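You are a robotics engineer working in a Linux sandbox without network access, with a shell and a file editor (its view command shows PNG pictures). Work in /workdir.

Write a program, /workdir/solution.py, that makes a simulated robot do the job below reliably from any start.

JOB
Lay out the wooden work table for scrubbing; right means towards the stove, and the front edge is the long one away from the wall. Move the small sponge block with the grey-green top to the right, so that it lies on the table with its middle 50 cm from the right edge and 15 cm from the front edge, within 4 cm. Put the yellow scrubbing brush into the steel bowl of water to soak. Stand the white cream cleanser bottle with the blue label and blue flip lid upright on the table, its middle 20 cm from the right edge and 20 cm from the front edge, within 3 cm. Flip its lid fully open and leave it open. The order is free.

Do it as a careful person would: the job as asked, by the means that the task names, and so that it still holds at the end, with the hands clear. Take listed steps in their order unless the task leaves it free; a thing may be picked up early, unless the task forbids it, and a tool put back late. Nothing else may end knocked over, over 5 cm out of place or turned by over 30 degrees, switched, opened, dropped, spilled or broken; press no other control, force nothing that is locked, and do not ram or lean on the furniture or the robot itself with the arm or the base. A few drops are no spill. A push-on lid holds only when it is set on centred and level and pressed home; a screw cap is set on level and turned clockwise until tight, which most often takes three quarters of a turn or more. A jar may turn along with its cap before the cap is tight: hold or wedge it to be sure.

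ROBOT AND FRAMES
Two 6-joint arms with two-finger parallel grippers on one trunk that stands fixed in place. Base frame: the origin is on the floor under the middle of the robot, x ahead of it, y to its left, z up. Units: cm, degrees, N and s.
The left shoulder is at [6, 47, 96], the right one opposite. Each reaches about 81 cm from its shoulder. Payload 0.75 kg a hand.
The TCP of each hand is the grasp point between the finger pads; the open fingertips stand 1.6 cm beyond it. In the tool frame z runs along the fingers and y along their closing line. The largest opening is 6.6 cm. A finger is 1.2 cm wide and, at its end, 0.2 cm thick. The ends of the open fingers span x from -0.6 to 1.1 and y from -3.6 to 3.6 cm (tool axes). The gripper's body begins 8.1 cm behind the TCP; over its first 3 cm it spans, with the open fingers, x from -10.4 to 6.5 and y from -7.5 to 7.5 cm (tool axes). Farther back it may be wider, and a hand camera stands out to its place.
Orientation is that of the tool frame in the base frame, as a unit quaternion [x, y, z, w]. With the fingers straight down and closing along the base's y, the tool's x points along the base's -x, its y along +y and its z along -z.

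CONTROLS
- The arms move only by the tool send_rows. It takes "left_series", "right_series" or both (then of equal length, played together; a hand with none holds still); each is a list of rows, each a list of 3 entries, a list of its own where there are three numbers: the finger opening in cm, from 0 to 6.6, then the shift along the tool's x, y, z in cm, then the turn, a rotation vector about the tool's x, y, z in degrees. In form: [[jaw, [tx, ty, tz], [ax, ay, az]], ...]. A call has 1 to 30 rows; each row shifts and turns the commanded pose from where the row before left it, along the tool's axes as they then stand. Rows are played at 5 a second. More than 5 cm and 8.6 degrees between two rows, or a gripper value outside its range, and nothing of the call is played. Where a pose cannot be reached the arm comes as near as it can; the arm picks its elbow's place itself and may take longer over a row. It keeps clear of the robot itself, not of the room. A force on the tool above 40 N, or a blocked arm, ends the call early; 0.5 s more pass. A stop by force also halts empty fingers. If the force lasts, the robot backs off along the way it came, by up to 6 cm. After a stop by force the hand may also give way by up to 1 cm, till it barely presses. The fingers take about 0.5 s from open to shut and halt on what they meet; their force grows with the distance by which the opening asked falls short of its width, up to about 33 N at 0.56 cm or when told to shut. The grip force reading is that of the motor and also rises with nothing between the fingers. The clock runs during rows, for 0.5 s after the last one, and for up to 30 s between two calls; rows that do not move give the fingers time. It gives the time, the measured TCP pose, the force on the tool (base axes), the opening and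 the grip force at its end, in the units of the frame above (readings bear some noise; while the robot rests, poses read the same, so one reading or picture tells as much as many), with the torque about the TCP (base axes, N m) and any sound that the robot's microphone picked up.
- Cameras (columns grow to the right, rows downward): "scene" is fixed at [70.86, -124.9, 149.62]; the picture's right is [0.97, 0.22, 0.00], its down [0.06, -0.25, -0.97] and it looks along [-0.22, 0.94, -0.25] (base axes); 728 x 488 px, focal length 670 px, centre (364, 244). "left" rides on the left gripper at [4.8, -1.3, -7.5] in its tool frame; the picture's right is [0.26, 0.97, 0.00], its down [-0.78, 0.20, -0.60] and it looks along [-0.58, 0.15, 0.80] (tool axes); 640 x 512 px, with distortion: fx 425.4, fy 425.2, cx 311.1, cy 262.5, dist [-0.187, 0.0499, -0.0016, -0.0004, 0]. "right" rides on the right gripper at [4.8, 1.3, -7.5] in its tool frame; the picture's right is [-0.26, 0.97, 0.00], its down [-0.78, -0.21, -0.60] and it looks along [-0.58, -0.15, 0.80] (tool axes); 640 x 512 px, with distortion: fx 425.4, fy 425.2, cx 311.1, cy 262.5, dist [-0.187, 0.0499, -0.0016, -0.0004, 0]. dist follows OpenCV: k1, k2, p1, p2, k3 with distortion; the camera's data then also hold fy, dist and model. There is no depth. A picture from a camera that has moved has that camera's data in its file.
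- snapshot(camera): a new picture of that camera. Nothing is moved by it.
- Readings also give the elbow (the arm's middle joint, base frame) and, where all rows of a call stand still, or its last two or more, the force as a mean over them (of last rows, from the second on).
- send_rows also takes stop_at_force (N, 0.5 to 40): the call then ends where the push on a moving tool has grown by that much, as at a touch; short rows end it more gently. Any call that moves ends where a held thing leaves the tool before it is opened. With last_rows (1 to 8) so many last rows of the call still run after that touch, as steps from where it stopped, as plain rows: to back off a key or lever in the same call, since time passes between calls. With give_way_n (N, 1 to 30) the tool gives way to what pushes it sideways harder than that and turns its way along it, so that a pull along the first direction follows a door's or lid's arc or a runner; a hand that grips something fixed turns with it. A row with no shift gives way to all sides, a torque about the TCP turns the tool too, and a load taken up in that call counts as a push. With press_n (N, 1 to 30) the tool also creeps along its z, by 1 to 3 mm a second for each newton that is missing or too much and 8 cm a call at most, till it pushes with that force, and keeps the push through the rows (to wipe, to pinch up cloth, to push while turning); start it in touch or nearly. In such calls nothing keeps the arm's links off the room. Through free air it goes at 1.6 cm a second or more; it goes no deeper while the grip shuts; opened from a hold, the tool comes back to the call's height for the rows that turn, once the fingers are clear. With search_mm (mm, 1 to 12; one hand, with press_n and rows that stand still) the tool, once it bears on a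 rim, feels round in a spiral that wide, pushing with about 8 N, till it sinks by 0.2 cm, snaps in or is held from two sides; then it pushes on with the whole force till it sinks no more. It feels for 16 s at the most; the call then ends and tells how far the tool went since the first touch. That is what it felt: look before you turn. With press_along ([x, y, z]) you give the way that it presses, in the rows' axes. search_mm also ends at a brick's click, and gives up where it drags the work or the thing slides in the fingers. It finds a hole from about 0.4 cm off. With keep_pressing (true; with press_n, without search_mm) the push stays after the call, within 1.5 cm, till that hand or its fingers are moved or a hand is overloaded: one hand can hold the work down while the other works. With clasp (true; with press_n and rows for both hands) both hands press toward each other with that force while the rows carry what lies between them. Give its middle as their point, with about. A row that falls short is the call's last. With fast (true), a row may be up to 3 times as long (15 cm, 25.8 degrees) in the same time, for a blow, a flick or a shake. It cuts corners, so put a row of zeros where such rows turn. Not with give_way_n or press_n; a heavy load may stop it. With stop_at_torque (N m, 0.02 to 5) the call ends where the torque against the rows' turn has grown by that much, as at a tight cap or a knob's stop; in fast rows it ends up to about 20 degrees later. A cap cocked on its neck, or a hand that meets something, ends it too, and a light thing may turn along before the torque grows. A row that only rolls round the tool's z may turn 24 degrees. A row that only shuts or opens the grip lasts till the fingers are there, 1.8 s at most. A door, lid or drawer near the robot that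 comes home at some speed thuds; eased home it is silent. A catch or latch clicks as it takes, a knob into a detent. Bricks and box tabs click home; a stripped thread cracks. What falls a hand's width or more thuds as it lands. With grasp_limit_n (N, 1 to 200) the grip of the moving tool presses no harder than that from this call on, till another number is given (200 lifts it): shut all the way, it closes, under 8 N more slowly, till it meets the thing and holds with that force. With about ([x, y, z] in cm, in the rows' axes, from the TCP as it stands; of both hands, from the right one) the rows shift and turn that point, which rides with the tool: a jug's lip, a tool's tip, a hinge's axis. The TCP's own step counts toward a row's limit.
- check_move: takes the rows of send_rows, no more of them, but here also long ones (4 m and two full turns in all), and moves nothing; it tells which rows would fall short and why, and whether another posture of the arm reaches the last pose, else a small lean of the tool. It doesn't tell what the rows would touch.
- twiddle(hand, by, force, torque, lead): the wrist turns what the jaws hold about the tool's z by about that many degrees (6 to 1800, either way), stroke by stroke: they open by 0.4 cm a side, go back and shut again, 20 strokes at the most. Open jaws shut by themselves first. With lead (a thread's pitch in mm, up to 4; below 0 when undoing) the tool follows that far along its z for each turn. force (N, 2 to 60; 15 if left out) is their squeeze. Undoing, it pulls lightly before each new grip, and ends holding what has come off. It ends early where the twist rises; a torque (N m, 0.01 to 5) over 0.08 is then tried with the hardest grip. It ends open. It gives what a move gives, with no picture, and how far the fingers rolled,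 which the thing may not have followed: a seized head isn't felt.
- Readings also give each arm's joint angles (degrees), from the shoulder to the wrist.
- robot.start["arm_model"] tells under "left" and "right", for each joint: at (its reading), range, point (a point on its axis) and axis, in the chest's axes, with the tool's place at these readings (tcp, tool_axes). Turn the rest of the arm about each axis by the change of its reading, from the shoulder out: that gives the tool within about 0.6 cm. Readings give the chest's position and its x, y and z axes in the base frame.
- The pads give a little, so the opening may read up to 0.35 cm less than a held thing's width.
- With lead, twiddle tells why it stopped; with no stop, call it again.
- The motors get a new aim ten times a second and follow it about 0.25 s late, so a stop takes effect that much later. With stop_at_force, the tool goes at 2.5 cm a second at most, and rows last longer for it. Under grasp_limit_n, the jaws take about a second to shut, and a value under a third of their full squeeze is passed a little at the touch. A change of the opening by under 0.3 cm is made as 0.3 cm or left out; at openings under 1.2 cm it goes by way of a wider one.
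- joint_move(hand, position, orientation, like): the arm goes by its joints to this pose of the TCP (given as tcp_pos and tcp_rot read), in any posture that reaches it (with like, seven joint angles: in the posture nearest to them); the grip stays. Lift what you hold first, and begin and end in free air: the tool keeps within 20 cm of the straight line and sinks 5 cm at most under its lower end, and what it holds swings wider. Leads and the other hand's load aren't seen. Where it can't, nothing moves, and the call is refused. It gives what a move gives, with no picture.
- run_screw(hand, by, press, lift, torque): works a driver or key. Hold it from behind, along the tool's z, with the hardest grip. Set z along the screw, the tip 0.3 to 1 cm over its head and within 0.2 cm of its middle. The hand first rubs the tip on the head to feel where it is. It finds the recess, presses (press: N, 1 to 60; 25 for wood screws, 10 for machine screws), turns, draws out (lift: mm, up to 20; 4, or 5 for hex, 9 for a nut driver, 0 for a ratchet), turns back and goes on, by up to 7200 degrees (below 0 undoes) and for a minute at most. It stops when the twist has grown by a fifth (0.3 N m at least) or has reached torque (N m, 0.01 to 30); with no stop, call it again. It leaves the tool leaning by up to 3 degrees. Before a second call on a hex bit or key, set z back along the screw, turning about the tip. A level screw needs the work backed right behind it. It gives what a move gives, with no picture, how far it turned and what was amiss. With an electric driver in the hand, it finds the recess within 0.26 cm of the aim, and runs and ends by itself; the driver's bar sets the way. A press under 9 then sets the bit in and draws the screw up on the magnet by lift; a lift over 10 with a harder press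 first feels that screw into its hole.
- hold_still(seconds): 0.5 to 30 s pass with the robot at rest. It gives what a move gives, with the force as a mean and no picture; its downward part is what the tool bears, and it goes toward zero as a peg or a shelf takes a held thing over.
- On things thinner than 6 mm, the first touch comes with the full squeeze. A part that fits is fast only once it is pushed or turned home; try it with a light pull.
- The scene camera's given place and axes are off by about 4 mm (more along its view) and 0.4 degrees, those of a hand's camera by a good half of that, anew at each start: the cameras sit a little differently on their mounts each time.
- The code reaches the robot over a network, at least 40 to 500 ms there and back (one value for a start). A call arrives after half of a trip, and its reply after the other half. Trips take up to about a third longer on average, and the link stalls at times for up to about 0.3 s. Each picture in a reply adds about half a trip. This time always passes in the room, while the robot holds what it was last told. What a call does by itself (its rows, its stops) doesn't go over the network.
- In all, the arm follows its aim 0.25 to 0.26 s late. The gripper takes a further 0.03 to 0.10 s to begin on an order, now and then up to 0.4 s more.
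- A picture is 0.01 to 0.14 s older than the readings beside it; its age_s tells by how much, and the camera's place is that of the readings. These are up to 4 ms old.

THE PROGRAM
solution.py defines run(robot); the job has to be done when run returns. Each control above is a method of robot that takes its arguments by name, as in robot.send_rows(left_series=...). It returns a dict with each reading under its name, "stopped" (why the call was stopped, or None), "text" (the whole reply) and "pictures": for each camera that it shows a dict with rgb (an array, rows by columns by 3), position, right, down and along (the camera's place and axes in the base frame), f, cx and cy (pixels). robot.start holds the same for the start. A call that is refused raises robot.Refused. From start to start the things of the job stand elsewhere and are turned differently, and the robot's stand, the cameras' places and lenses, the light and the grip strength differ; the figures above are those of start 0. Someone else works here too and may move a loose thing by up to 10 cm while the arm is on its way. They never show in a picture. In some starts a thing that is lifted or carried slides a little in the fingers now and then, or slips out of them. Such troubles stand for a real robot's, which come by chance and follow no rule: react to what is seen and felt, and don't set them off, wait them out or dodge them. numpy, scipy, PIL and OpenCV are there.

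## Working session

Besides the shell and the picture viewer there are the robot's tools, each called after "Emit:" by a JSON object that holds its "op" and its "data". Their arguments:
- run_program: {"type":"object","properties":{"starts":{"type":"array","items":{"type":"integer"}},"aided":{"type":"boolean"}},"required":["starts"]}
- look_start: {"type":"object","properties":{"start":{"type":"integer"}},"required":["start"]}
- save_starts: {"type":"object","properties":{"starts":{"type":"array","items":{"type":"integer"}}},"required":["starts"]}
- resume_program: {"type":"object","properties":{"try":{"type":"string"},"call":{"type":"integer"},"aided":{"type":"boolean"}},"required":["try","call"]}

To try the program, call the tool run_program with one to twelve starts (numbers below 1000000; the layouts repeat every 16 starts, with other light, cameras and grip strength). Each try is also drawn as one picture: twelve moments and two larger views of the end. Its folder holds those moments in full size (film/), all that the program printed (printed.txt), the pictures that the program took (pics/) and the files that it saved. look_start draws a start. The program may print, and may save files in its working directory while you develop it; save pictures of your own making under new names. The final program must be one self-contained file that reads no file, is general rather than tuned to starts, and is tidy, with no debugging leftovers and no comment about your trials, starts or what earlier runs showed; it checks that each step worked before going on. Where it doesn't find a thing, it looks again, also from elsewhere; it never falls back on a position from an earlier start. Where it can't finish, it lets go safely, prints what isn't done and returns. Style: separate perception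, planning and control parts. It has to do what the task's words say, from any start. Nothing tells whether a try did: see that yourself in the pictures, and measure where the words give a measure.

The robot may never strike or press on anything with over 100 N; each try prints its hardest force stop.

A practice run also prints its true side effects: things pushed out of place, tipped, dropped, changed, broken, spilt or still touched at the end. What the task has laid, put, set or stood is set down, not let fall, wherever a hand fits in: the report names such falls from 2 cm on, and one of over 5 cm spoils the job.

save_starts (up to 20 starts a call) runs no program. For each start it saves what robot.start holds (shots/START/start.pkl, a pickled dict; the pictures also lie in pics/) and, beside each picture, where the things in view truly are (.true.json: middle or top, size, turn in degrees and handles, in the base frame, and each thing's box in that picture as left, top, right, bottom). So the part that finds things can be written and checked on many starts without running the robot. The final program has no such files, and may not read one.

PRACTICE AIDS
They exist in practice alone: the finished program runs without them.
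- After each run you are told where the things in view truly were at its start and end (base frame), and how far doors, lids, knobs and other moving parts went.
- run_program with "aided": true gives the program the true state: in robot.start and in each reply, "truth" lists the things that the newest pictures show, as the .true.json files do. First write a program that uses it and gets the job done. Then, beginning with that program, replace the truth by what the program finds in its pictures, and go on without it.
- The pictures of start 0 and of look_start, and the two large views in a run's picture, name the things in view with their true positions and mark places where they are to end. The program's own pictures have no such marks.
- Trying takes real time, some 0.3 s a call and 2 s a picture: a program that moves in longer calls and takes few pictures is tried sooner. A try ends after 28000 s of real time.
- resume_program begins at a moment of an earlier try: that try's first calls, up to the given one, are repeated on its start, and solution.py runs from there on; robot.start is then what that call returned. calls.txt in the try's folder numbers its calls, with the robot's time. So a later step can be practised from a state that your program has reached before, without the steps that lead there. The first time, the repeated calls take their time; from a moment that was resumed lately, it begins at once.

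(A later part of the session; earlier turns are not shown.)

View /workdir/pics/scene_0.png

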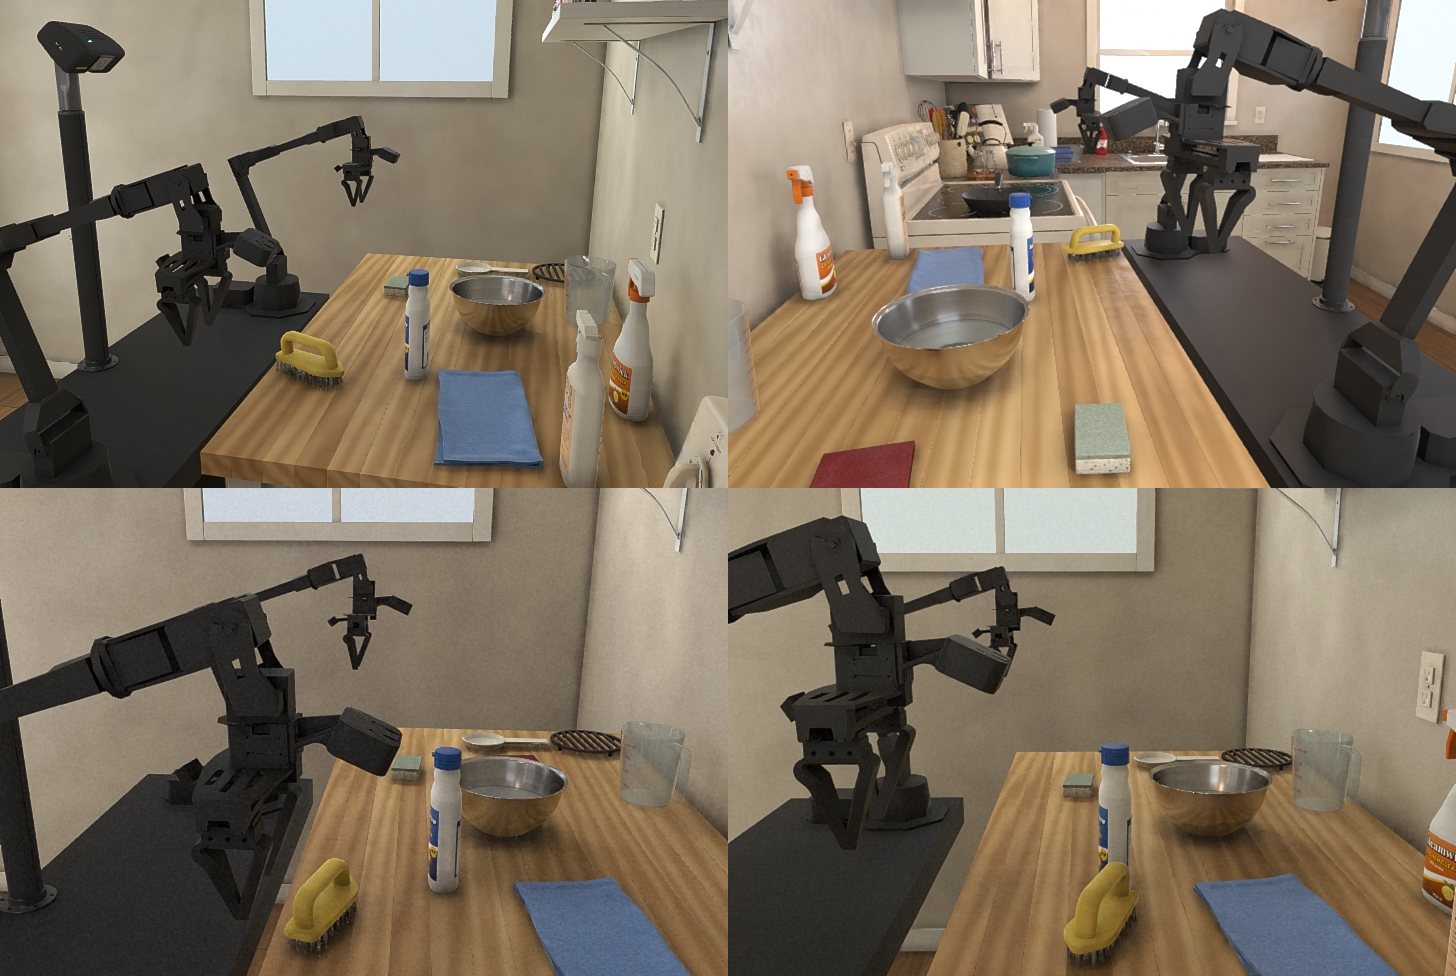

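View /workdir/pics/scene_1.png

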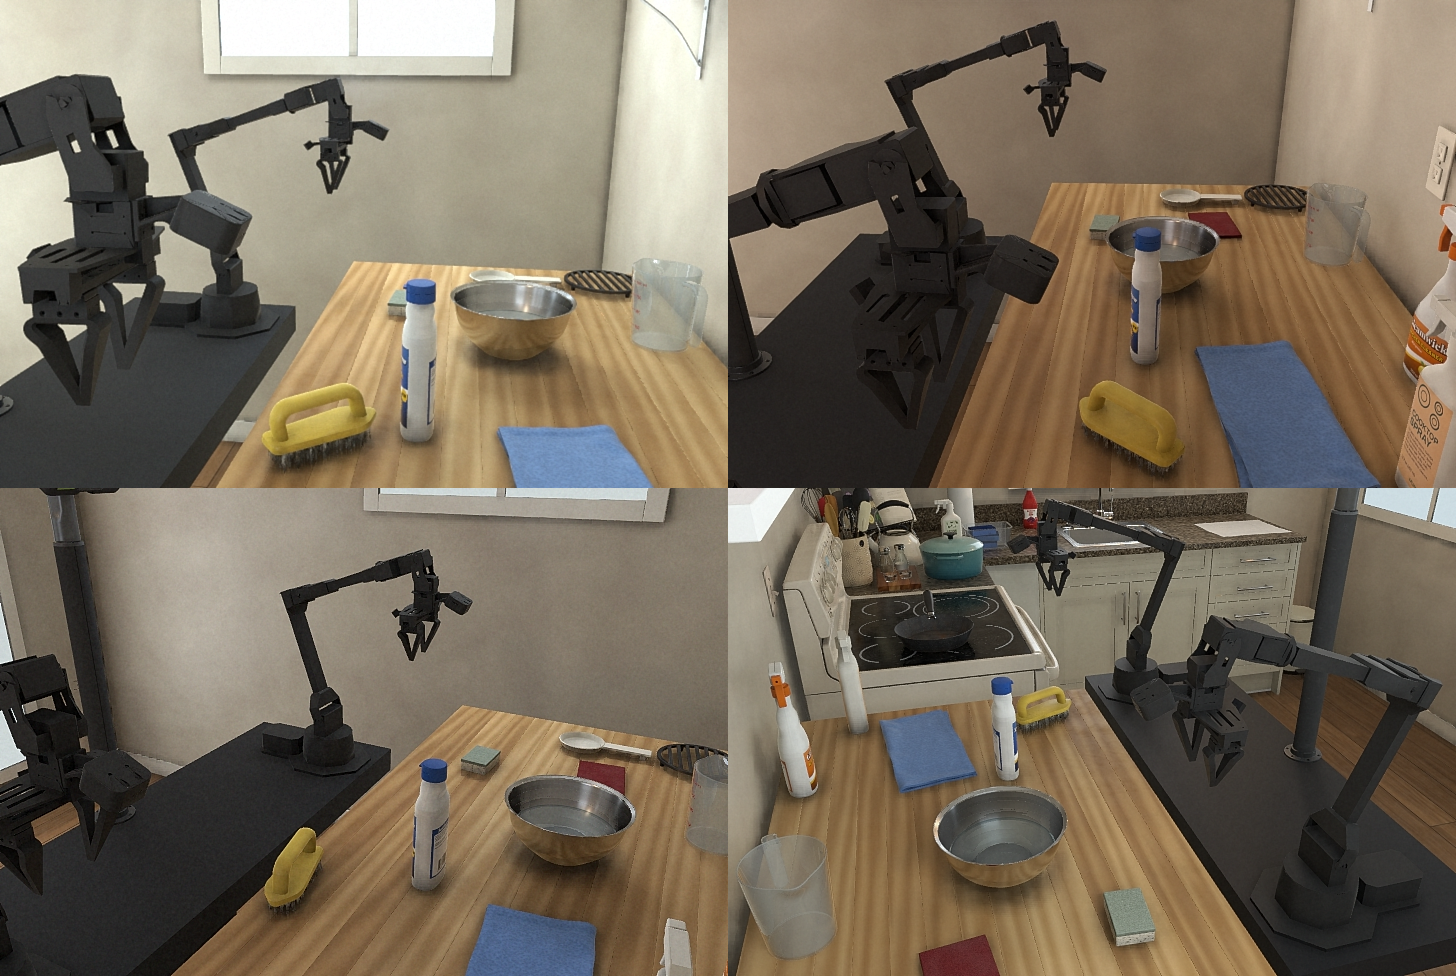

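View /workdir/pics/scene_2.png

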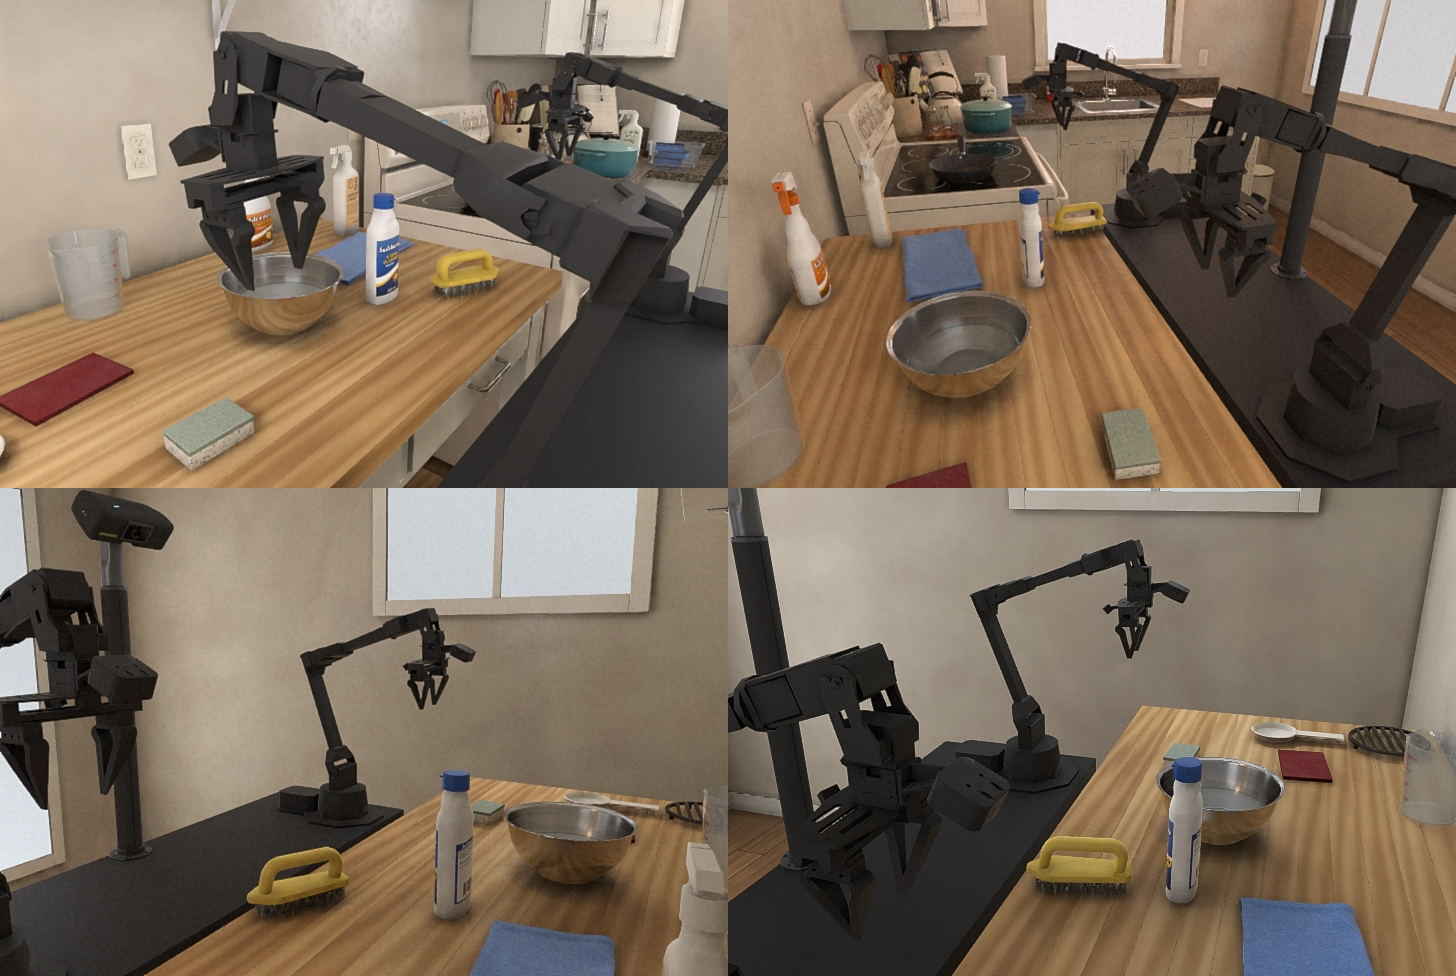

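View /workdir/pics/scene_3.png

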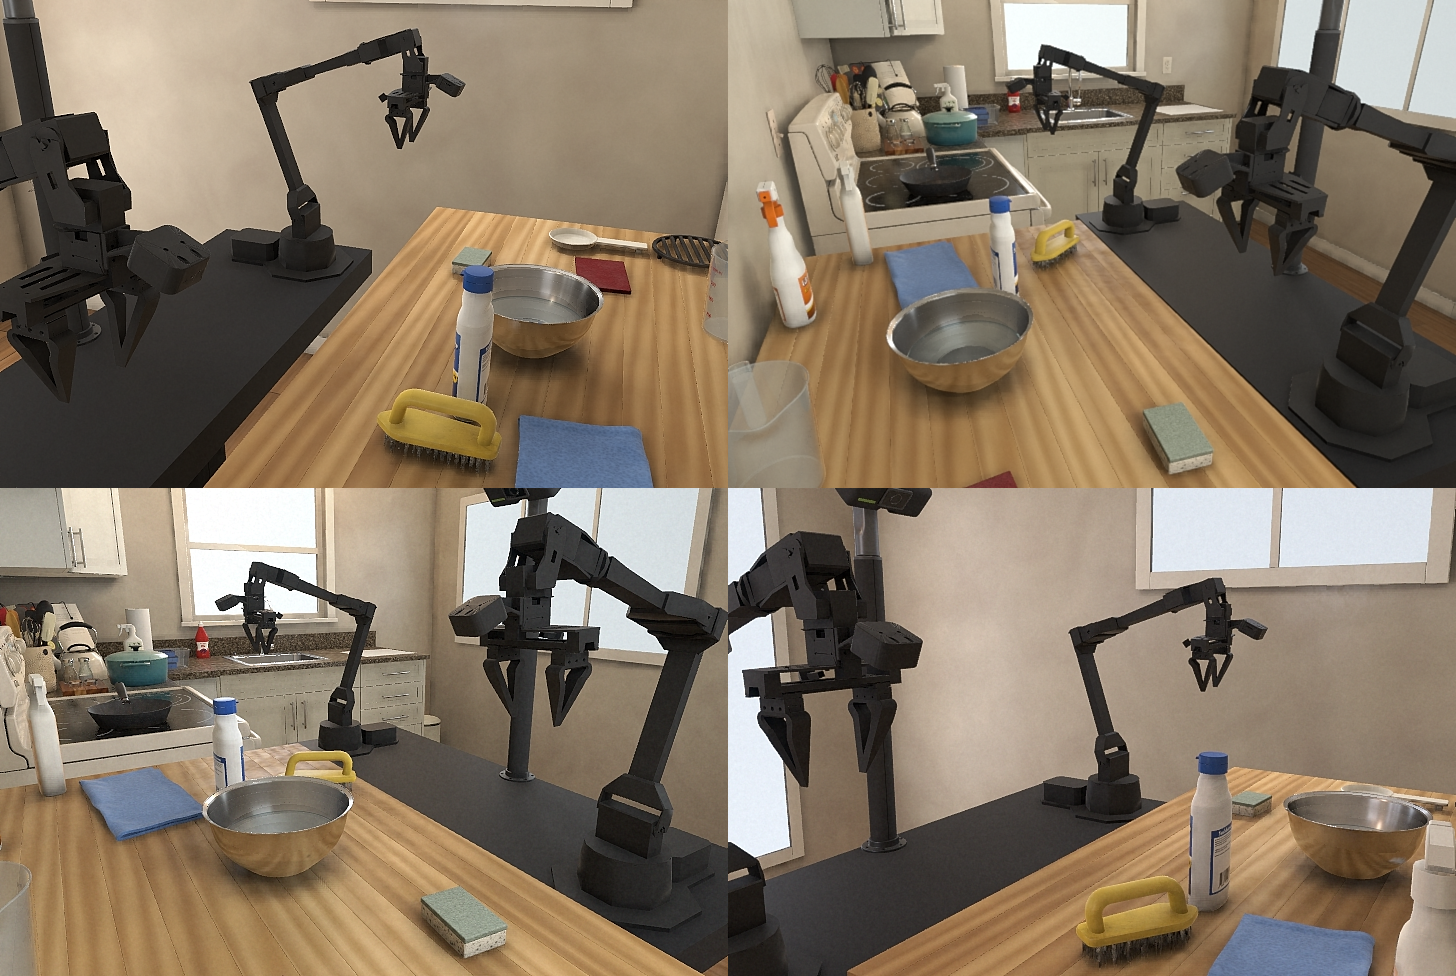

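```bash
mkdir -p /workdir/dev && cd /workdir/dev && cat > util.py <<'EOF'
import json,pickle,numpy as np,cv2
from PIL import Image
def load(s):
    d=pickle.load(open(f'/workdir/shots/{s}/start.pkl','rb'))
    t={}
    for c in ('scene','left','right'):
        for x in json.load(open(f'/workdir/shots/{s}/pics/000_{c}.true.json'))['things']:
            t.setdefault(x['name'],{}).update({k:v for k,v in x.items() if k!='box'})
            if 'box' in x: t[x['name']]['box_'+c]=x['box']
    return d,t
def loadpic(path):
    p=json.load(open(path.replace('.png','.json')))
    p['rgb']=np.array(Image.open(path).convert('RGB'))
    return p
def proj(p,X):
    R=np.array([p['right'],p['down'],p['along']],float)
    Xc=(np.atleast_2d(X)-np.array(p['position']))@R.T
    K=np.array([[p['f'],0,p['cx']],[0,p.get('fy',p['f']),p['cy']],[0,0,1]])
    u,_=cv2.projectPoints(Xc,np.zeros(3),np.zeros(3),K,np.array(p.get('dist',np.zeros(5)),float))
    return u[:,0]
def montage(ims,cols,path,scale=1.0):
    h=max(i.shape[0] for i in ims); w=max(i.shape[1] for i in ims)
    rows=(len(ims)+cols-1)//cols
    W=np.zeros((rows*h,cols*w,3),np.uint8)
    for k,i in enumerate(ims):
        if i.ndim==2: i=np.dstack([i]*3)
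        W[(k//cols)*h:(k//cols)*h+i.shape[0],(k%cols)*w:(k%cols)*w+i.shape[1]]=i
    if scale!=1: W=cv2.resize(W,None,fx=scale,fy=scale,interpolation=cv2.INTER_AREA if scale<1 else cv2.INTER_CUBIC)
    Image.fromarray(W).save(path)
EOF
python3 -c "
from util import *
ims=[]
for s in range(16):
    d,t=load(s)
    sp=t['white scrub sponge']; C=np.array(sp['corners']); C=np.r_[C,C*[1,1,0]+[0,0,90]]
    out=[s]
    for c in ('left','scene'):
        u=proj(d['pictures'][c],C)
        b=np.r_[u.min(0),u.max(0)]
        out+= [c, np.round(np.array(sp.get('box_'+c,[0]*4))-b,1)]
    p=d['pictures']['left']
    print(*out, p['f'],p['cx'],p['cy'],p['dist'], t['work table']['top'])
    if s in (0,1,3,6,10,15):
      off=np.array(sp['centre'][:2])-[41,48.5]
      for c in ('scene','right'):
        im=d['pictures'][c]['rgb'].copy()
        x0,y0=24+off[0],-37.5+off[1]
        L=np.linspace(0,1,200)[:,None]
        P=np.r_[[x0,y0,90]+L*[74,0,0],[x0,y0,90]+L*[0,122,0],[x0+74,y0,90]+L*[0,122,0],[x0,y0+122,90]+L*[74,0,0]]
        pc=d['pictures'][c]
        Z=(P-pc['position'])@pc['along']; P=P[Z>0.55*np.linalg.norm(P-pc['position'],axis=1)]
        for u in proj(pc,P): cv2.circle(im,(int(u[0]),int(u[1])),1,(0,255,0),-1)
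        ims.append(im)
montage(ims[:8],4,'/workdir/pics/a.png',0.6)
"
```

```text
0 left [ 27.3  -9.5  29.9 -12.9] scene [-1.  -1.2 -4.2 -1.2] 425.4 311.1 262.5 [-0.187   0.0499 -0.0016 -0.0004  0.    ] [61.0, 23.5, 90.0]Traceback (most recent call last):
  File "<string>", line 13, in <module>
    print(*out, p['f'],p['cx'],p['cy'],p['dist'], t['work table']['top'])
                                                  ~^^^^^^^^^^^^^^
KeyError: 'work table'
```

View /workdir/pics/a.png

```text
The path /workdir/pics/a.png does not exist. Please provide a valid path.
```

```bash
cd /workdir/dev && python3 -c "
from util import *
ims=[]
for s in range(16):
    d,t=load(s)
    sp=t['white scrub sponge']; C=np.array(sp['corners']); C=np.r_[C,C*[1,1,0]+[0,0,90]]
    out=[s]
    for c in ('left','scene'):
        u=proj(d['pictures'][c],C)
        b=np.r_[u.min(0),u.max(0)]
        out+= [c, np.round(np.array(sp.get('box_'+c,[0]*4))-b,1)]
    p=d['pictures']['left']
    print(*out, p['f'],p['cx'],p['cy'],p['dist'])
    if s in (0,1,3,6,10,15):
      off=np.array(sp['centre'][:2])-[41,48.5]
      for c in ('scene','right'):
        im=d['pictures'][c]['rgb'].copy()
        x0,y0=24+off[0],-37.5+off[1]
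        L=np.linspace(0,1,60)[:,None]
        P=np.r_[[x0,y0,90]+L*[74,0,0],[x0,y0,90]+L*[0,122,0],[x0+74,y0,90]+L*[0,122,0],[x0,y0+122,90]+L*[74,0,0]]
        pc=d['pictures'][c]
        Z=(P-pc['position'])@pc['along']; P=P[Z>0.55*np.linalg.norm(P-pc['position'],axis=1)]
        for u in proj(pc,P): cv2.circle(im,(int(u[0]),int(u[1])),2,(0,255,0),-1)
        ims.append(im)
montage(ims[:8],4,'/workdir/pics/a.png',0.6)
"
```

```text
0 left [ 27.3  -9.5  29.9 -12.9] scene [-1.  -1.2 -4.2 -1.2] 425.4 311.1 262.5 [-0.187   0.0499 -0.0016 -0.0004  0.    ]
1 left [-13.2 -16.3  -9.7  -9.9] scene [-2.5 -3.3 -0.2 -3.9] 425.4 311.1 262.5 [-0.187   0.0499 -0.0016 -0.0004  0.    ]
2 left [30.7  2.2 34.2  5.8] scene [-0.7  0.3  1.   0.3] 425.4 311.1 262.5 [-0.187   0.0499 -0.0016 -0.0004  0.    ]
3 left [ 6.6 -5.7  8.9 -3.6] scene [-1.2 -4.4 -0.9 -4.6] 425.4 311.1 262.5 [-0.187   0.0499 -0.0016 -0.0004  0.    ]
4 left [2.4 0.  3.6 2. ] scene [ -1.7   1.  -15.1  -0. ] 425.4 311.1 262.5 [-0.187   0.0499 -0.0016 -0.0004  0.    ]
5 left [11.1 -4.  15.6 -2.6] scene [-1.1 -2.8  0.1 -4.1] 425.4 311.1 262.5 [-0.187   0.0499 -0.0016 -0.0004  0.    ]
6 left [-12.2  -3.2 -11.6  -6.6] scene [-4.5  2.5 -4.4  2.5] 425.4 311.1 262.5 [-0.187   0.0499 -0.0016 -0.0004  0.    ]
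7 left [ 12.8 -13.8  16.7  -9.1] scene [ 2.9 -2.9  4.7 -4.8] 425.4 311.1 262.5 [-0.187   0.0499 -0.0016 -0.0004  0.    ]
8 left [ 2.2 15.   5.5 16.3] scene [-0.9 -5.6 -0.6 -6.9] 425.4 311.1 262.5 [-0.187   0.0499 -0.0016 -0.0004  0.    ]
9 left [ 3.9 12.1  5.7 11.9] scene [1.  2.8 2.6 2.8] 425.4 311.1 262.5 [-0.187   0.0499 -0.0016 -0.0004  0.    ]
10 left [ -8.3  -2.2 -10.1 -10.2] scene [ 5.4 -1.6 -0.7 -1.6] 425.4 311.1 262.5 [-0.187   0.0499 -0.0016 -0.0004  0.    ]
11 left [ -0.2 -15.6   5.4  -9.9] scene [ 2.   2.8  2.5 -2.9] 425.4 311.1 262.5 [-0.187   0.0499 -0.0016 -0.0004  0.    ]
12 left [16.  10.2 13.   3.9] scene [-4.5  0.1 -4.5 -3.5] 425.4 311.1 262.5 [-0.187   0.0499 -0.0016 -0.0004  0.    ]
13 left [ 2.9 16.9  4.4 17.3] scene [ 0.8 -2.4  1.3 -3.8] 425.4 311.1 262.5 [-0.187   0.0499 -0.0016 -0.0004  0.    ]
14 left [-8.3 13.3 -7.9  9.6] scene [ 2.4 -6.7  2.7 -9.4] 425.4 311.1 262.5 [-0.187   0.0499 -0.0016 -0.0004  0.    ]
15 left [-11.1  -3.  -14.4   0.4] scene [ 9.4  0.3  4.  -0.1] 425.4 311.1 262.5 [-0.187   0.0499 -0.0016 -0.0004  0.    ]
```

View /workdir/pics/a.png

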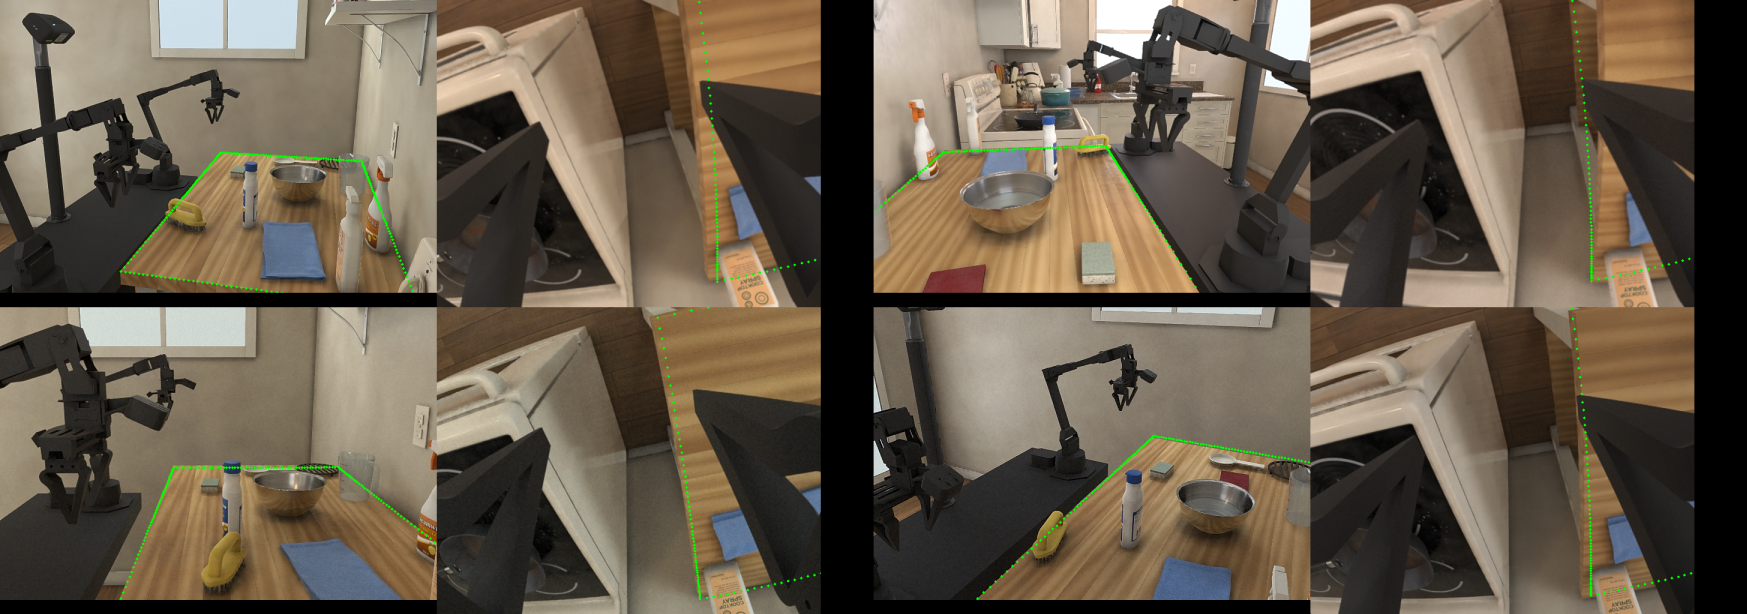

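```bash
cd /workdir/dev && cat > exp_base.py <<'EOF'
import numpy as np, cv2, json, time
from scipy.spatial.transform import Rotation as Rot
np.set_printoptions(precision=2, suppress=True, linewidth=200)

def orient(az, pitch, roll=0.0):
    """az: heading of the fingers; pitch: 0 level, 90 straight down; roll about the fingers."""
    R0 = np.array([[0,0,1],[0,1,0],[-1,0,0]],float)
    return Rot.from_euler('ZY',[az,pitch],degrees=True).as_matrix() @ R0 @ Rot.from_euler('z',roll,degrees=True).as_matrix()

class Arm:
    def __init__(s, robot, side):
        s.robot, s.side = robot, side
        s.take(robot.start)
        s.p, s.R = s.mp.copy(), s.mR.copy()
        s.jaw = min(6.6, robot.start[side+'_gripper_width'])
    def take(s, r):
        s.r = r
        s.mp = np.array(r[s.side+'_tcp_pos'],float); s.mR = Rot.from_quat(r[s.side+'_tcp_rot']).as_matrix()
        s.F = np.array(r[s.side+'_ft_force']); s.w = r[s.side+'_gripper_width']
    def show(s, tag=''):
        print(tag, s.side, 't',s.r['t'],'cmd', s.p, 'err', s.mp-s.p, 'rerr', Rot.from_matrix(s.mR@s.R.T).as_rotvec(degrees=True), 'F', s.F, 'w', s.w, s.r[s.side+'_finger_force'], 'q', s.r[s.side+'_joint angles'], 'stop', s.r['stopped'], list(s.r.get('pictures',{})))
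    def rows(s, way, step=3.0, turn=7.0):
        out=[]; p,R=s.p,s.R
        for p1,R1 in way:
            p1=np.array(p1,float); R1=R if R1 is None else R1
            rv=Rot.from_matrix(R.T@R1).as_rotvec(degrees=True)
            n=int(max(1,np.ceil(np.linalg.norm(p1-p)/step),np.ceil(np.linalg.norm(rv)/turn)))
            d=(p1-p)/n
            for i in range(n):
                out.append([s.jaw,(R.T@d).tolist(),(rv/n).tolist()])
                R=R@Rot.from_rotvec(rv/n,degrees=True).as_matrix()
            p=p1
        return out,p,R
    def go(s, *way, step=3.0, turn=7.0, tag='', still=0, **kw):
        rows,p,R=s.rows(way,step,turn)
        rows+= [[s.jaw,[0,0,0],[0,0,0]]]*still
        for i in range(0,len(rows),30):
            r=s.robot.send_rows(**{s.side+'_series':rows[i:i+30]},**kw)
            s.take(r)
            if r['stopped']: break
        s.p,s.R=p,R
        s.show(tag)
        return r
    def grip(s, w, n=3, **kw):
        s.jaw=w
        r=s.robot.send_rows(**{s.side+'_series':[[w,[0,0,0],[0,0,0]]]*n},**kw); s.take(r); s.show('grip'); return r
def thing(r,name):
    for t in r.get('truth',[]):
        if t['name']==name: return t
EOF
cat exp_base.py - > ../solution.py <<'EOF'

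def run(robot):
    import os
    print(os.getcwd(), os.path.exists('/workdir/dev/util.py'))
    print([a for a in dir(robot) if not a.startswith('_')])
    L,R=Arm(robot,'left'),Arm(robot,'right')
    print(robot.start['truth'])
    for i in range(2):
        r=R.grip(6.6)
    print(r['text']); print(r.keys())
    b=np.array(thing(robot.start,'cream cleanser')['centre'])
    cap=np.array([b[0],b[1],110.5])
    R.go(([35,-30,120],orient(40,70)))
    R.go(([40,-20,120],orient(40,60)))
    R.grip(6.6)
    R.go((cap+[0,-12,6],orient(90,20,0)))
    r=robot.snapshot(camera='right'); print(r['text'], r.keys())
    R.go((cap+[0,-5,0],orient(90,20,0)))
    r=robot.snapshot(camera='right')
    r=robot.snapshot(camera='scene')
    R.go((cap+[0,-20,6],orient(90,20,0)))
    R.go(([35,-30,120],orient(40,70)))
    L.go(([35,25,120],orient(-40,50)))
    L.go((cap+[-12,3,4],orient(-15,30)))
    r=robot.snapshot(camera='left')
    L.go((cap+[-5,0,0],orient(0,20)))
    r=robot.snapshot(camera='left')
    r=robot.snapshot(camera='scene')
    L.grip(0)
    r=robot.snapshot(camera='left')
    print(r['text'])
    print(robot.check_move(left_series=[[0,[0,0,40],[0,0,0]]]))
EOF
```

```text
(no output)
```

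Emit:
{"op": "run_program", "data": {"starts": [0], "aided": true}}

```text
start 0: the program ran to its end; ended at 26 s after 21 calls; force stops 0; side effects: none; picture: runs/002_start0/film.png
truly, at the start (base frame, cm): white scrub sponge middle [41.0, 48.5, 91.4]; work table top [61.0, 23.5, 90.0], turned -90.0 degrees; scrubbing brush middle [33.3, -7.9, 94.2], turned -24.0 degrees; steel mixing bowl middle [68.0, 26.4, 95.0], turned 91.0 degrees; cream cleanser middle [53.6, -1.7, 100.3], turned -90.0 degrees; cream cleanser flip lid middle [53.6, -1.7, 111.0], turned to -0.0 degrees (shut 0.0, open 150.0)
truly, at the end (base frame, cm): white scrub sponge middle [41.0, 48.5, 91.4]; work table top [61.0, 23.5, 90.0], turned -90.0 degrees; scrubbing brush middle [33.3, -7.9, 94.2], turned -24.0 degrees; steel mixing bowl middle [68.0, 26.4, 95.0], turned 91.0 degrees; cream cleanser middle [53.6, -1.7, 100.3], turned -90.0 degrees; cream cleanser flip lid middle [53.6, -1.7, 111.0], turned to -0.0 degrees (shut 0.0, open 150.0); blue microfiber cloth middle [67.7, -15.9, 90.6], its own corners [[61.2, -33.3, 90.3], [62.5, -33.2, 91.0], [58.1, -1.3, 90.9], [57.9, -1.2, 90.3]], 52% lying open; cooktop spray trigger middle [81.9, -26.2, 111.1], turned to -0.0 degrees (shut 0.0, open 24.0); kitchen cleaner spray bottle trigger middle [92.5, -3.4, 112.5], turned to -0.0 degrees (shut 0.0, open 20.0)
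truly, parts that move: cream cleanser flip lid turns from 0 (shut) to 150 (open) degrees: -0 at the start, -0 to -0 on the way, -0 at the end; kitchen cleaner spray bottle trigger turns from 0 (shut) to 20 (open) degrees: -0 at the start, -0 to -0 on the way, -0 at the end; cooktop spray trigger turns from 0 (shut) to 24 (open) degrees: -0 at the start, -0 to -0 on the way, -0 at the end
 rerr [ 0.94  0.23 -0.13] F [-8.3 18.9 -8.7] w 6.6 0.0 q [65.4, 18.8, 0.0, 68.2, -51.2, 58.8, 63.6] stop None []
 left t 23.6 cmd [ 48.6  -1.7 110.5] err [-0.13 -0.3  -0.65] rerr [ 1.09  0.62 -0.36] F [-13.3  27.5  -7.2] w 6.6 0.0 q [64.1, 42.3, 0.0, 42.7, -65.4, 67.9, 74.1] stop None []
grip left t 25.8 cmd [ 48.6  -1.7 110.5] err [-0.01 -0.27 -0.62] rerr [ 1.05  0.2  -0.1 ] F [-10.3  19.2  -4.5] w 0.0 25.9 q [64.1, 42.6, 0.0, 42.1, -65.7, 68.2, 74.1] stop None []
taken
{'stopped': None, 'text': 'left hand would fall short: row 1 (row 1: the arm is stretched; short by 32.9 cm and 0.0 degrees; no clear posture reaches the last pose from here)', 'left hand would fall short': 'row 1 (row 1: the arm is stretched; short by 32.9 cm and 0.0 degrees; no clear posture reaches the last pose from here)', 'truth': [{'name': 'white scrub sponge', 'centre': [41.0, 48.5, 91.4], 'corners': [[44.3, 52.8, 92.7], [38.5, 53.3, 92.6], [37.7, 44.2, 92.6], [43.5, 43.7, 92.6]], 'top_z': 92.7}, {'name': 'work table', 'top': [61.0, 23.5, 90.0], 'size': [120.0, 72.0], 'yaw': -90.0}, {'name': 'scrubbing brush', 'centre': [33.3, -7.9, 94.2], 'size': [16.3, 6.3, 8.4], 'yaw': -24.0, 'tilt': 0, 'foot_top_z': [90.0, 98.4], 'handles': [[32.4, -7.5, 97.5]]}, {'name': 'steel mixing bowl', 'centre': [68.0, 26.4, 95.0], 'size': [22.0, 21.7, 10.0], 'yaw': 91.0, 'tilt': 0, 'foot_top_z': [90.0, 100.0]}, {'name': 'cream cleanser',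 'centre': [53.6, -1.7, 100.3], 'size': [8.0, 4.6, 20.5], 'yaw': -90.0, 'tilt': 0, 'foot_top_z': [90.0, 110.5]}, {'name': 'cream cleanser flip lid', 'centre': [53.6, -1.7, 111.0], 'handles': [[51.4, -1.7, 110.7]], 'moves': 'turns', 'axis': [0.0, 1.0, 0.0], 'pivot': [55.6, -1.7, 110.7], 'now': -0.0, 'shut_open': [0.0, 150.0]}, {'name': 'blue microfiber cloth', 'centre': [67.7, -15.9, 90.6], 'corners': [[77.4, -30.5, 91.2], [73.8, 1.3, 90.3], [57.9, -1.2, 90.3], [61.2, -33.3, 90.3]], 'top_z': 91.4, 'own_corners': [[61.2, -33.3, 90.3], [62.5, -33.2, 91.0], [58.1, -1.3, 90.9], [57.9, -1.2, 90.3]], 'lies_open': 0.52}, {'name': 'cooktop spray trigger', 'centre': [81.9, -26.2, 111.1], 'handles': [[81.9, -25.8, 110.3]], 'moves': 'turns', 'axis': [-0.99, -0.1, 0.0], 'pivot': [82.0, -26.8, 113.3], 'now': -0.0, 'shut_open': [0.0, 24.0]}, {'name': 'kitchen cleaner spray bottle trigger', 'centre': [92.5, -3.4, 112.5], 'handles': [[92.4, -2.7, 112.0]], 'moves': 'turns', 'axis': [-0.99, -0.14, 0.0], 'pivot': [92.5, -3.8, 114.8], 'now': -0.0, 'shut_open': [0.0, 20.0]}], 'pictures': {}}
```

```bash
cd /workdir/runs/002_start0; ls . pics film; cut -c1-260 printed.txt | head -60; cat calls.txt | cut -c1-150
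```

```text
.:
calls.txt
film
film.png
pics
printed.txt
solution.py

film:
00_0s.png
01_6s.png
02_6s.png
03_12s.png
04_12s.png
05_12s.png
06_12s.png
07_20s.png
08_20s.png
09_24s.png
10_24s.png
11_26s.png

pics:
000_left.json
000_left.png
000_right.json
000_right.png
000_scene.json
000_scene.png
008_right.json
008_right.png
011_right.json
011_right.png
012_scene.json
012_scene.png
018_left.json
018_left.png
020_left.json
020_left.png
021_scene.json
021_scene.png
023_left.json
023_left.png
/workdir/runs/002_start0 True
['Refused', 'start']
[{'name': 'white scrub sponge', 'centre': [41.0, 48.5, 91.4], 'corners': [[44.3, 52.8, 92.7], [38.5, 53.3, 92.6], [37.7, 44.2, 92.6], [43.5, 43.7, 92.6]], 'top_z': 92.7}, {'name': 'work table', 'top': [61.0, 23.5, 90.0], 'size': [120.0, 72.0], 'yaw': -90.0}, {
grip right t 1.3 cmd [ 30.05 -47.05 115.8 ] err [0.   0.   0.01] rerr [0. 0. 0.] F [ 0.1  0.6 -1.8] w 6.6 0.0 q [0.0, -19.3, 0.0, 90.8, -0.1, 108.9, -0.1] stop None []
grip right t 2.5 cmd [ 30.05 -47.05 115.8 ] err [-0.01 -0.01  0.01] rerr [0. 0. 0.] F [-0.4  0.6 -0.9] w 6.6 0.1 q [0.0, -19.3, 0.0, 90.8, -0.1, 108.9, -0.1] stop None []
t: 2.5
left_tcp_pos: [30.01, 47.01, 115.84]
left_tcp_rot: [0.001, 1.0, -0.001, -0.003]
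left_ft_force: [-0.5, 1.0, -2.4]
left_mean force: [-0.33, 1.13, -1.83]
left_moment: [-0.13, -0.29, -0.04]
left_gripper_width: 6.6
left_finger_force: 0.0
left_joint angles: [-0.1, -19.3, 0.0, 90.8, 0.1, 108.9, -0.3]
left_elbow: [1.68, 47.01, 126.3]
right_tcp_pos: [30.04, -47.06, 115.81]
right_tcp_rot: [0.0, 1.0, -0.001, -0.003]
right_ft_force: [-0.4, 0.6, -0.9]
right_mean force: [-0.57, 1.08, -1.99]
right_moment: [-0.07, -0.32, -0.05]
right_gripper_width: 6.6
right_finger_force: 0.1
right_joint angles: [0.0, -19.3, 0.0, 90.8, -0.1, 108.9, -0.1]
right_elbow: [1.7, -47.02, 126.3]
right joints allow a turn about the tool's z of: [170.0, -170.0]
chest position: [-0.0, -0.01, 96.01]
chest axes: [[1.0, 0.0, 0.0], [0.0, 1.0, 0.0], [0.0, 0.0, 1.0]]
dict_keys(['stopped', 'text', 't', 'left_tcp_pos', 'left_tcp_rot', 'left_ft_force', 'left_mean force', 'left_moment', 'left_gripper_width', 'left_finger_force', 'left_joint angles', 'left_elbow', 'right_tcp_pos', 'right_tcp_rot', 'right_ft_force', 'right_mean 
 right t 4.7 cmd [ 35. -30. 120.] err [-0.27 -0.31 -0.1 ] rerr [-0.76  0.52 -0.56] F [-10.1  -5.5 -12. ] w 6.6 0.0 q [28.0, -12.4, 0.0, 78.4, 3.6, 95.2, -10.7] stop None []
 right t 6.2 cmd [ 40. -20. 120.] err [-0.1  -0.44 -0.28] rerr [-0.67  0.38  0.32] F [-10.9  -9.9 -13.2] w 6.6 0.1 q [37.6, -1.0, 0.0, 69.4, 1.1, 82.4, -2.6] stop None []
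grip right t 7.5 cmd [ 40. -20. 120.] err [-0.06 -0.31 -0.21] rerr [-0.58  0.32  0.06] F [-10.5  -9.3 -13.6] w 6.6 0.1 q [37.7, -0.9, 0.0, 69.1, 0.9, 82.4, -2.4] stop None []
 right t 10.2 cmd [ 53.6 -13.7 116.5] err [-0.16  0.11 -0.29] rerr [-1.09  0.41 -0.31] F [-24.3  -6.1 -10.9] w 6.6 0.1 q [17.3, 29.4, 0.0, 52.6, 66.0, 76.8, -75.5] stop None []
taken dict_keys(['stopped', 'text', 'taken', 'truth', 'pictures'])
 right t 11.9 cmd [ 53.6  -6.7 110.5] err [-0.08 -0.04  0.26] rerr [-0.51 -0.36 -0.05] F [ 2.7 -0.7  5.1] w 6.6 0.1 q [24.4, 35.2, 0.0, 53.5, 66.9, 67.6, -79.9] stop None []
 right t 14.4 cmd [ 53.6 -21.7 116.5] err [ 0.77  0.38 -2.44] rerr [-0.98  2.41 -0.19] F [-1.8  0.3 -8.3] w 6.6 0.1 q [8.2, 27.5, 0.0, 59.9, 68.5, 83.9, -82.3] stop None []
 right t 17.1 cmd [ 35. -30. 120.] err [ 0.5   0.19 -1.17] rerr [-0.64  1.12  0.36] F [  0.7  -0.3 -10.2] w 6.6 0.2 q [27.7, -11.1, 0.0, 79.3, 4.3, 93.6, -11.6] stop None []
 left t 19.5 cmd [ 35.  25. 120.] err [-0.29  0.08  0.38] rerr [ 0.27 -0.24  0.45] F [-1.3  1.1  2.8] w 6.6 0.0 q [36.4, -20.9, 0.0, 92.4, 2.0, 68.6, -3.5] stop None []
 left t 22.0 cmd [ 41.6   1.3 114.5] err [-0.1   0.16 -0.6 ] rerr [ 0.94  0.23 -0.13] F [-8.3 18.9 -8.7] w 6.6 0.0 q [65.4, 18.8, 0.0, 68.2, -51.2, 58.8, 63.6] stop None []
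 left t 23.6 cmd [ 48.6  -1.7 110.5] err [-0.13 -0.3  -0.65] rerr [ 1.09  0.62 -0.36] F [-13.3  27.5  -7.2] w 6.6 0.0 q [64.1, 42.3, 0.0, 42.7, -65.4, 67.9, 74.1] stop None []
grip left t 25.8 cmd [ 48.6  -1.7 110.5] err [-0.01 -0.27 -0.62] rerr [ 1.05  0.2  -0.1 ] F [-10.3  19.2  -4.5] w 0.0 25.9 q [64.1, 42.6, 0.0, 42.1, -65.7, 68.2, 74.1] stop None []
taken
{'stopped': None, 'text': 'left hand would fall short: row 1 (row 1: the arm is stretched; short by 32.9 cm and 0.0 degrees; no clear posture reaches the last pose from here)', 'left hand would fall short': 'row 1 (row 1: the arm is stretched; short by 32.9 cm
1 1.3 s send_rows
2 2.5 s send_rows
3 4.7 s send_rows
4 6.2 s send_rows
5 7.5 s send_rows
6 10.2 s send_rows
7 10.3 s snapshot
8 11.9 s send_rows
9 12.1 s snapshot
10 12.4 s snapshot
11 14.4 s send_rows
12 17.1 s send_rows
13 19.5 s send_rows
14 22.0 s send_rows
15 22.2 s snapshot
16 23.6 s send_rows
17 23.8 s snapshot
18 24.1 s snapshot
19 25.8 s send_rows
20 26.0 s snapshot
21 26.2 s check_move
```

```bash
cd /workdir/dev; cat > mont.py <<'EOF'
import sys,glob
from util import *
# usage: mont.py run cols scale name...
run=glob.glob(f'/workdir/runs/{sys.argv[1]}*')[0]; cols=int(sys.argv[2]); sc=float(sys.argv[3])
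ims=[]
for n in sys.argv[4:]:
    for f in sorted(glob.glob(f'{run}/pics/{n}*.png')) or sorted(glob.glob(f'{run}/{n}*.png')):
        im=np.array(Image.open(f).convert('RGB')); cv2.putText(im,f.split('/')[-1][:-4],(5,20),0,0.7,(0,255,0),2); ims.append(im)
montage(ims,cols,'/workdir/pics/a.png',sc)
EOF
python3 mont.py 002 3 0.8 008 011 012 018 020 023
```

```text
(no output)
```

View /workdir/pics/a.png

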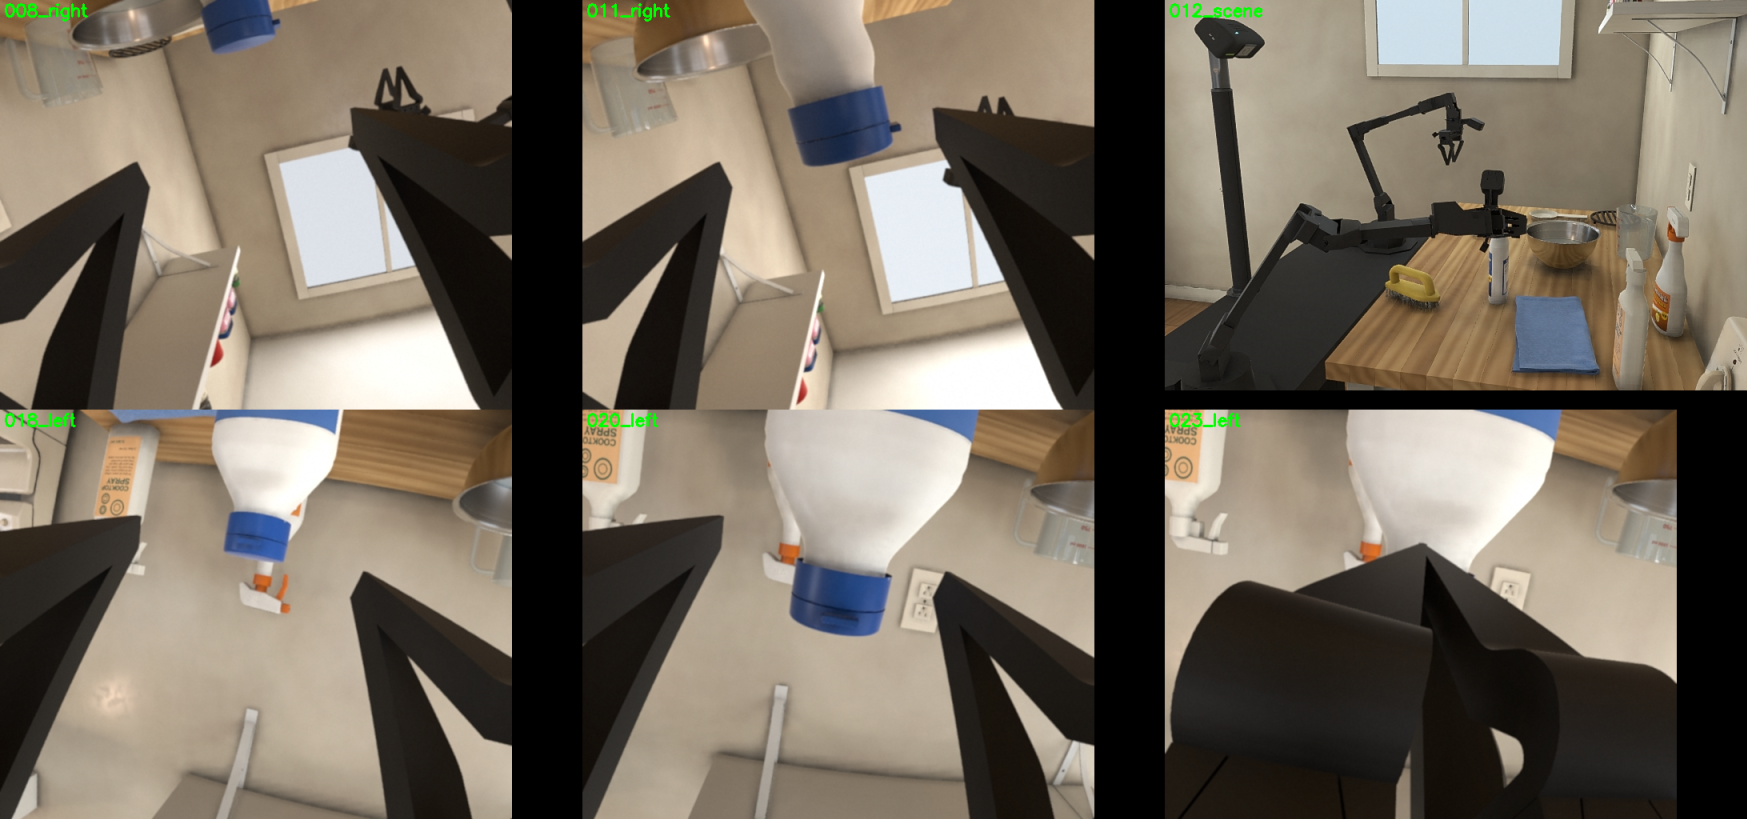

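```bash
cd /workdir/dev; python3 -c "
from util import *
a=loadpic('/workdir/runs/002_start0/pics/011_right.png'); b=loadpic('/workdir/runs/002_start0/pics/020_left.png')
def g(im): return (255*(im/255.)**0.6).astype(np.uint8)
montage([g(a['rgb'][70:230,240:420]),g(b['rgb'][150:310,230:410])],2,'/workdir/pics/a.png',4)
for p in (a,b):
    print(p['position'],np.linalg.norm(np.array(p['position'])-[53.6,-1.7,110.5]), proj(p,[[53.6,-1.7,110.5],[51.4,-1.7,110.7]]))
"
```

```text
[52.27, -15.35, 108.87] 13.811165772663797 [[321.90141155 197.52339234]
 [390.47690132 188.58983833]]
[39.85, -3.22, 108.04] 14.050782896337127 [[304.58800814 221.4261977 ]
 [308.41246367 243.52612067]]
```

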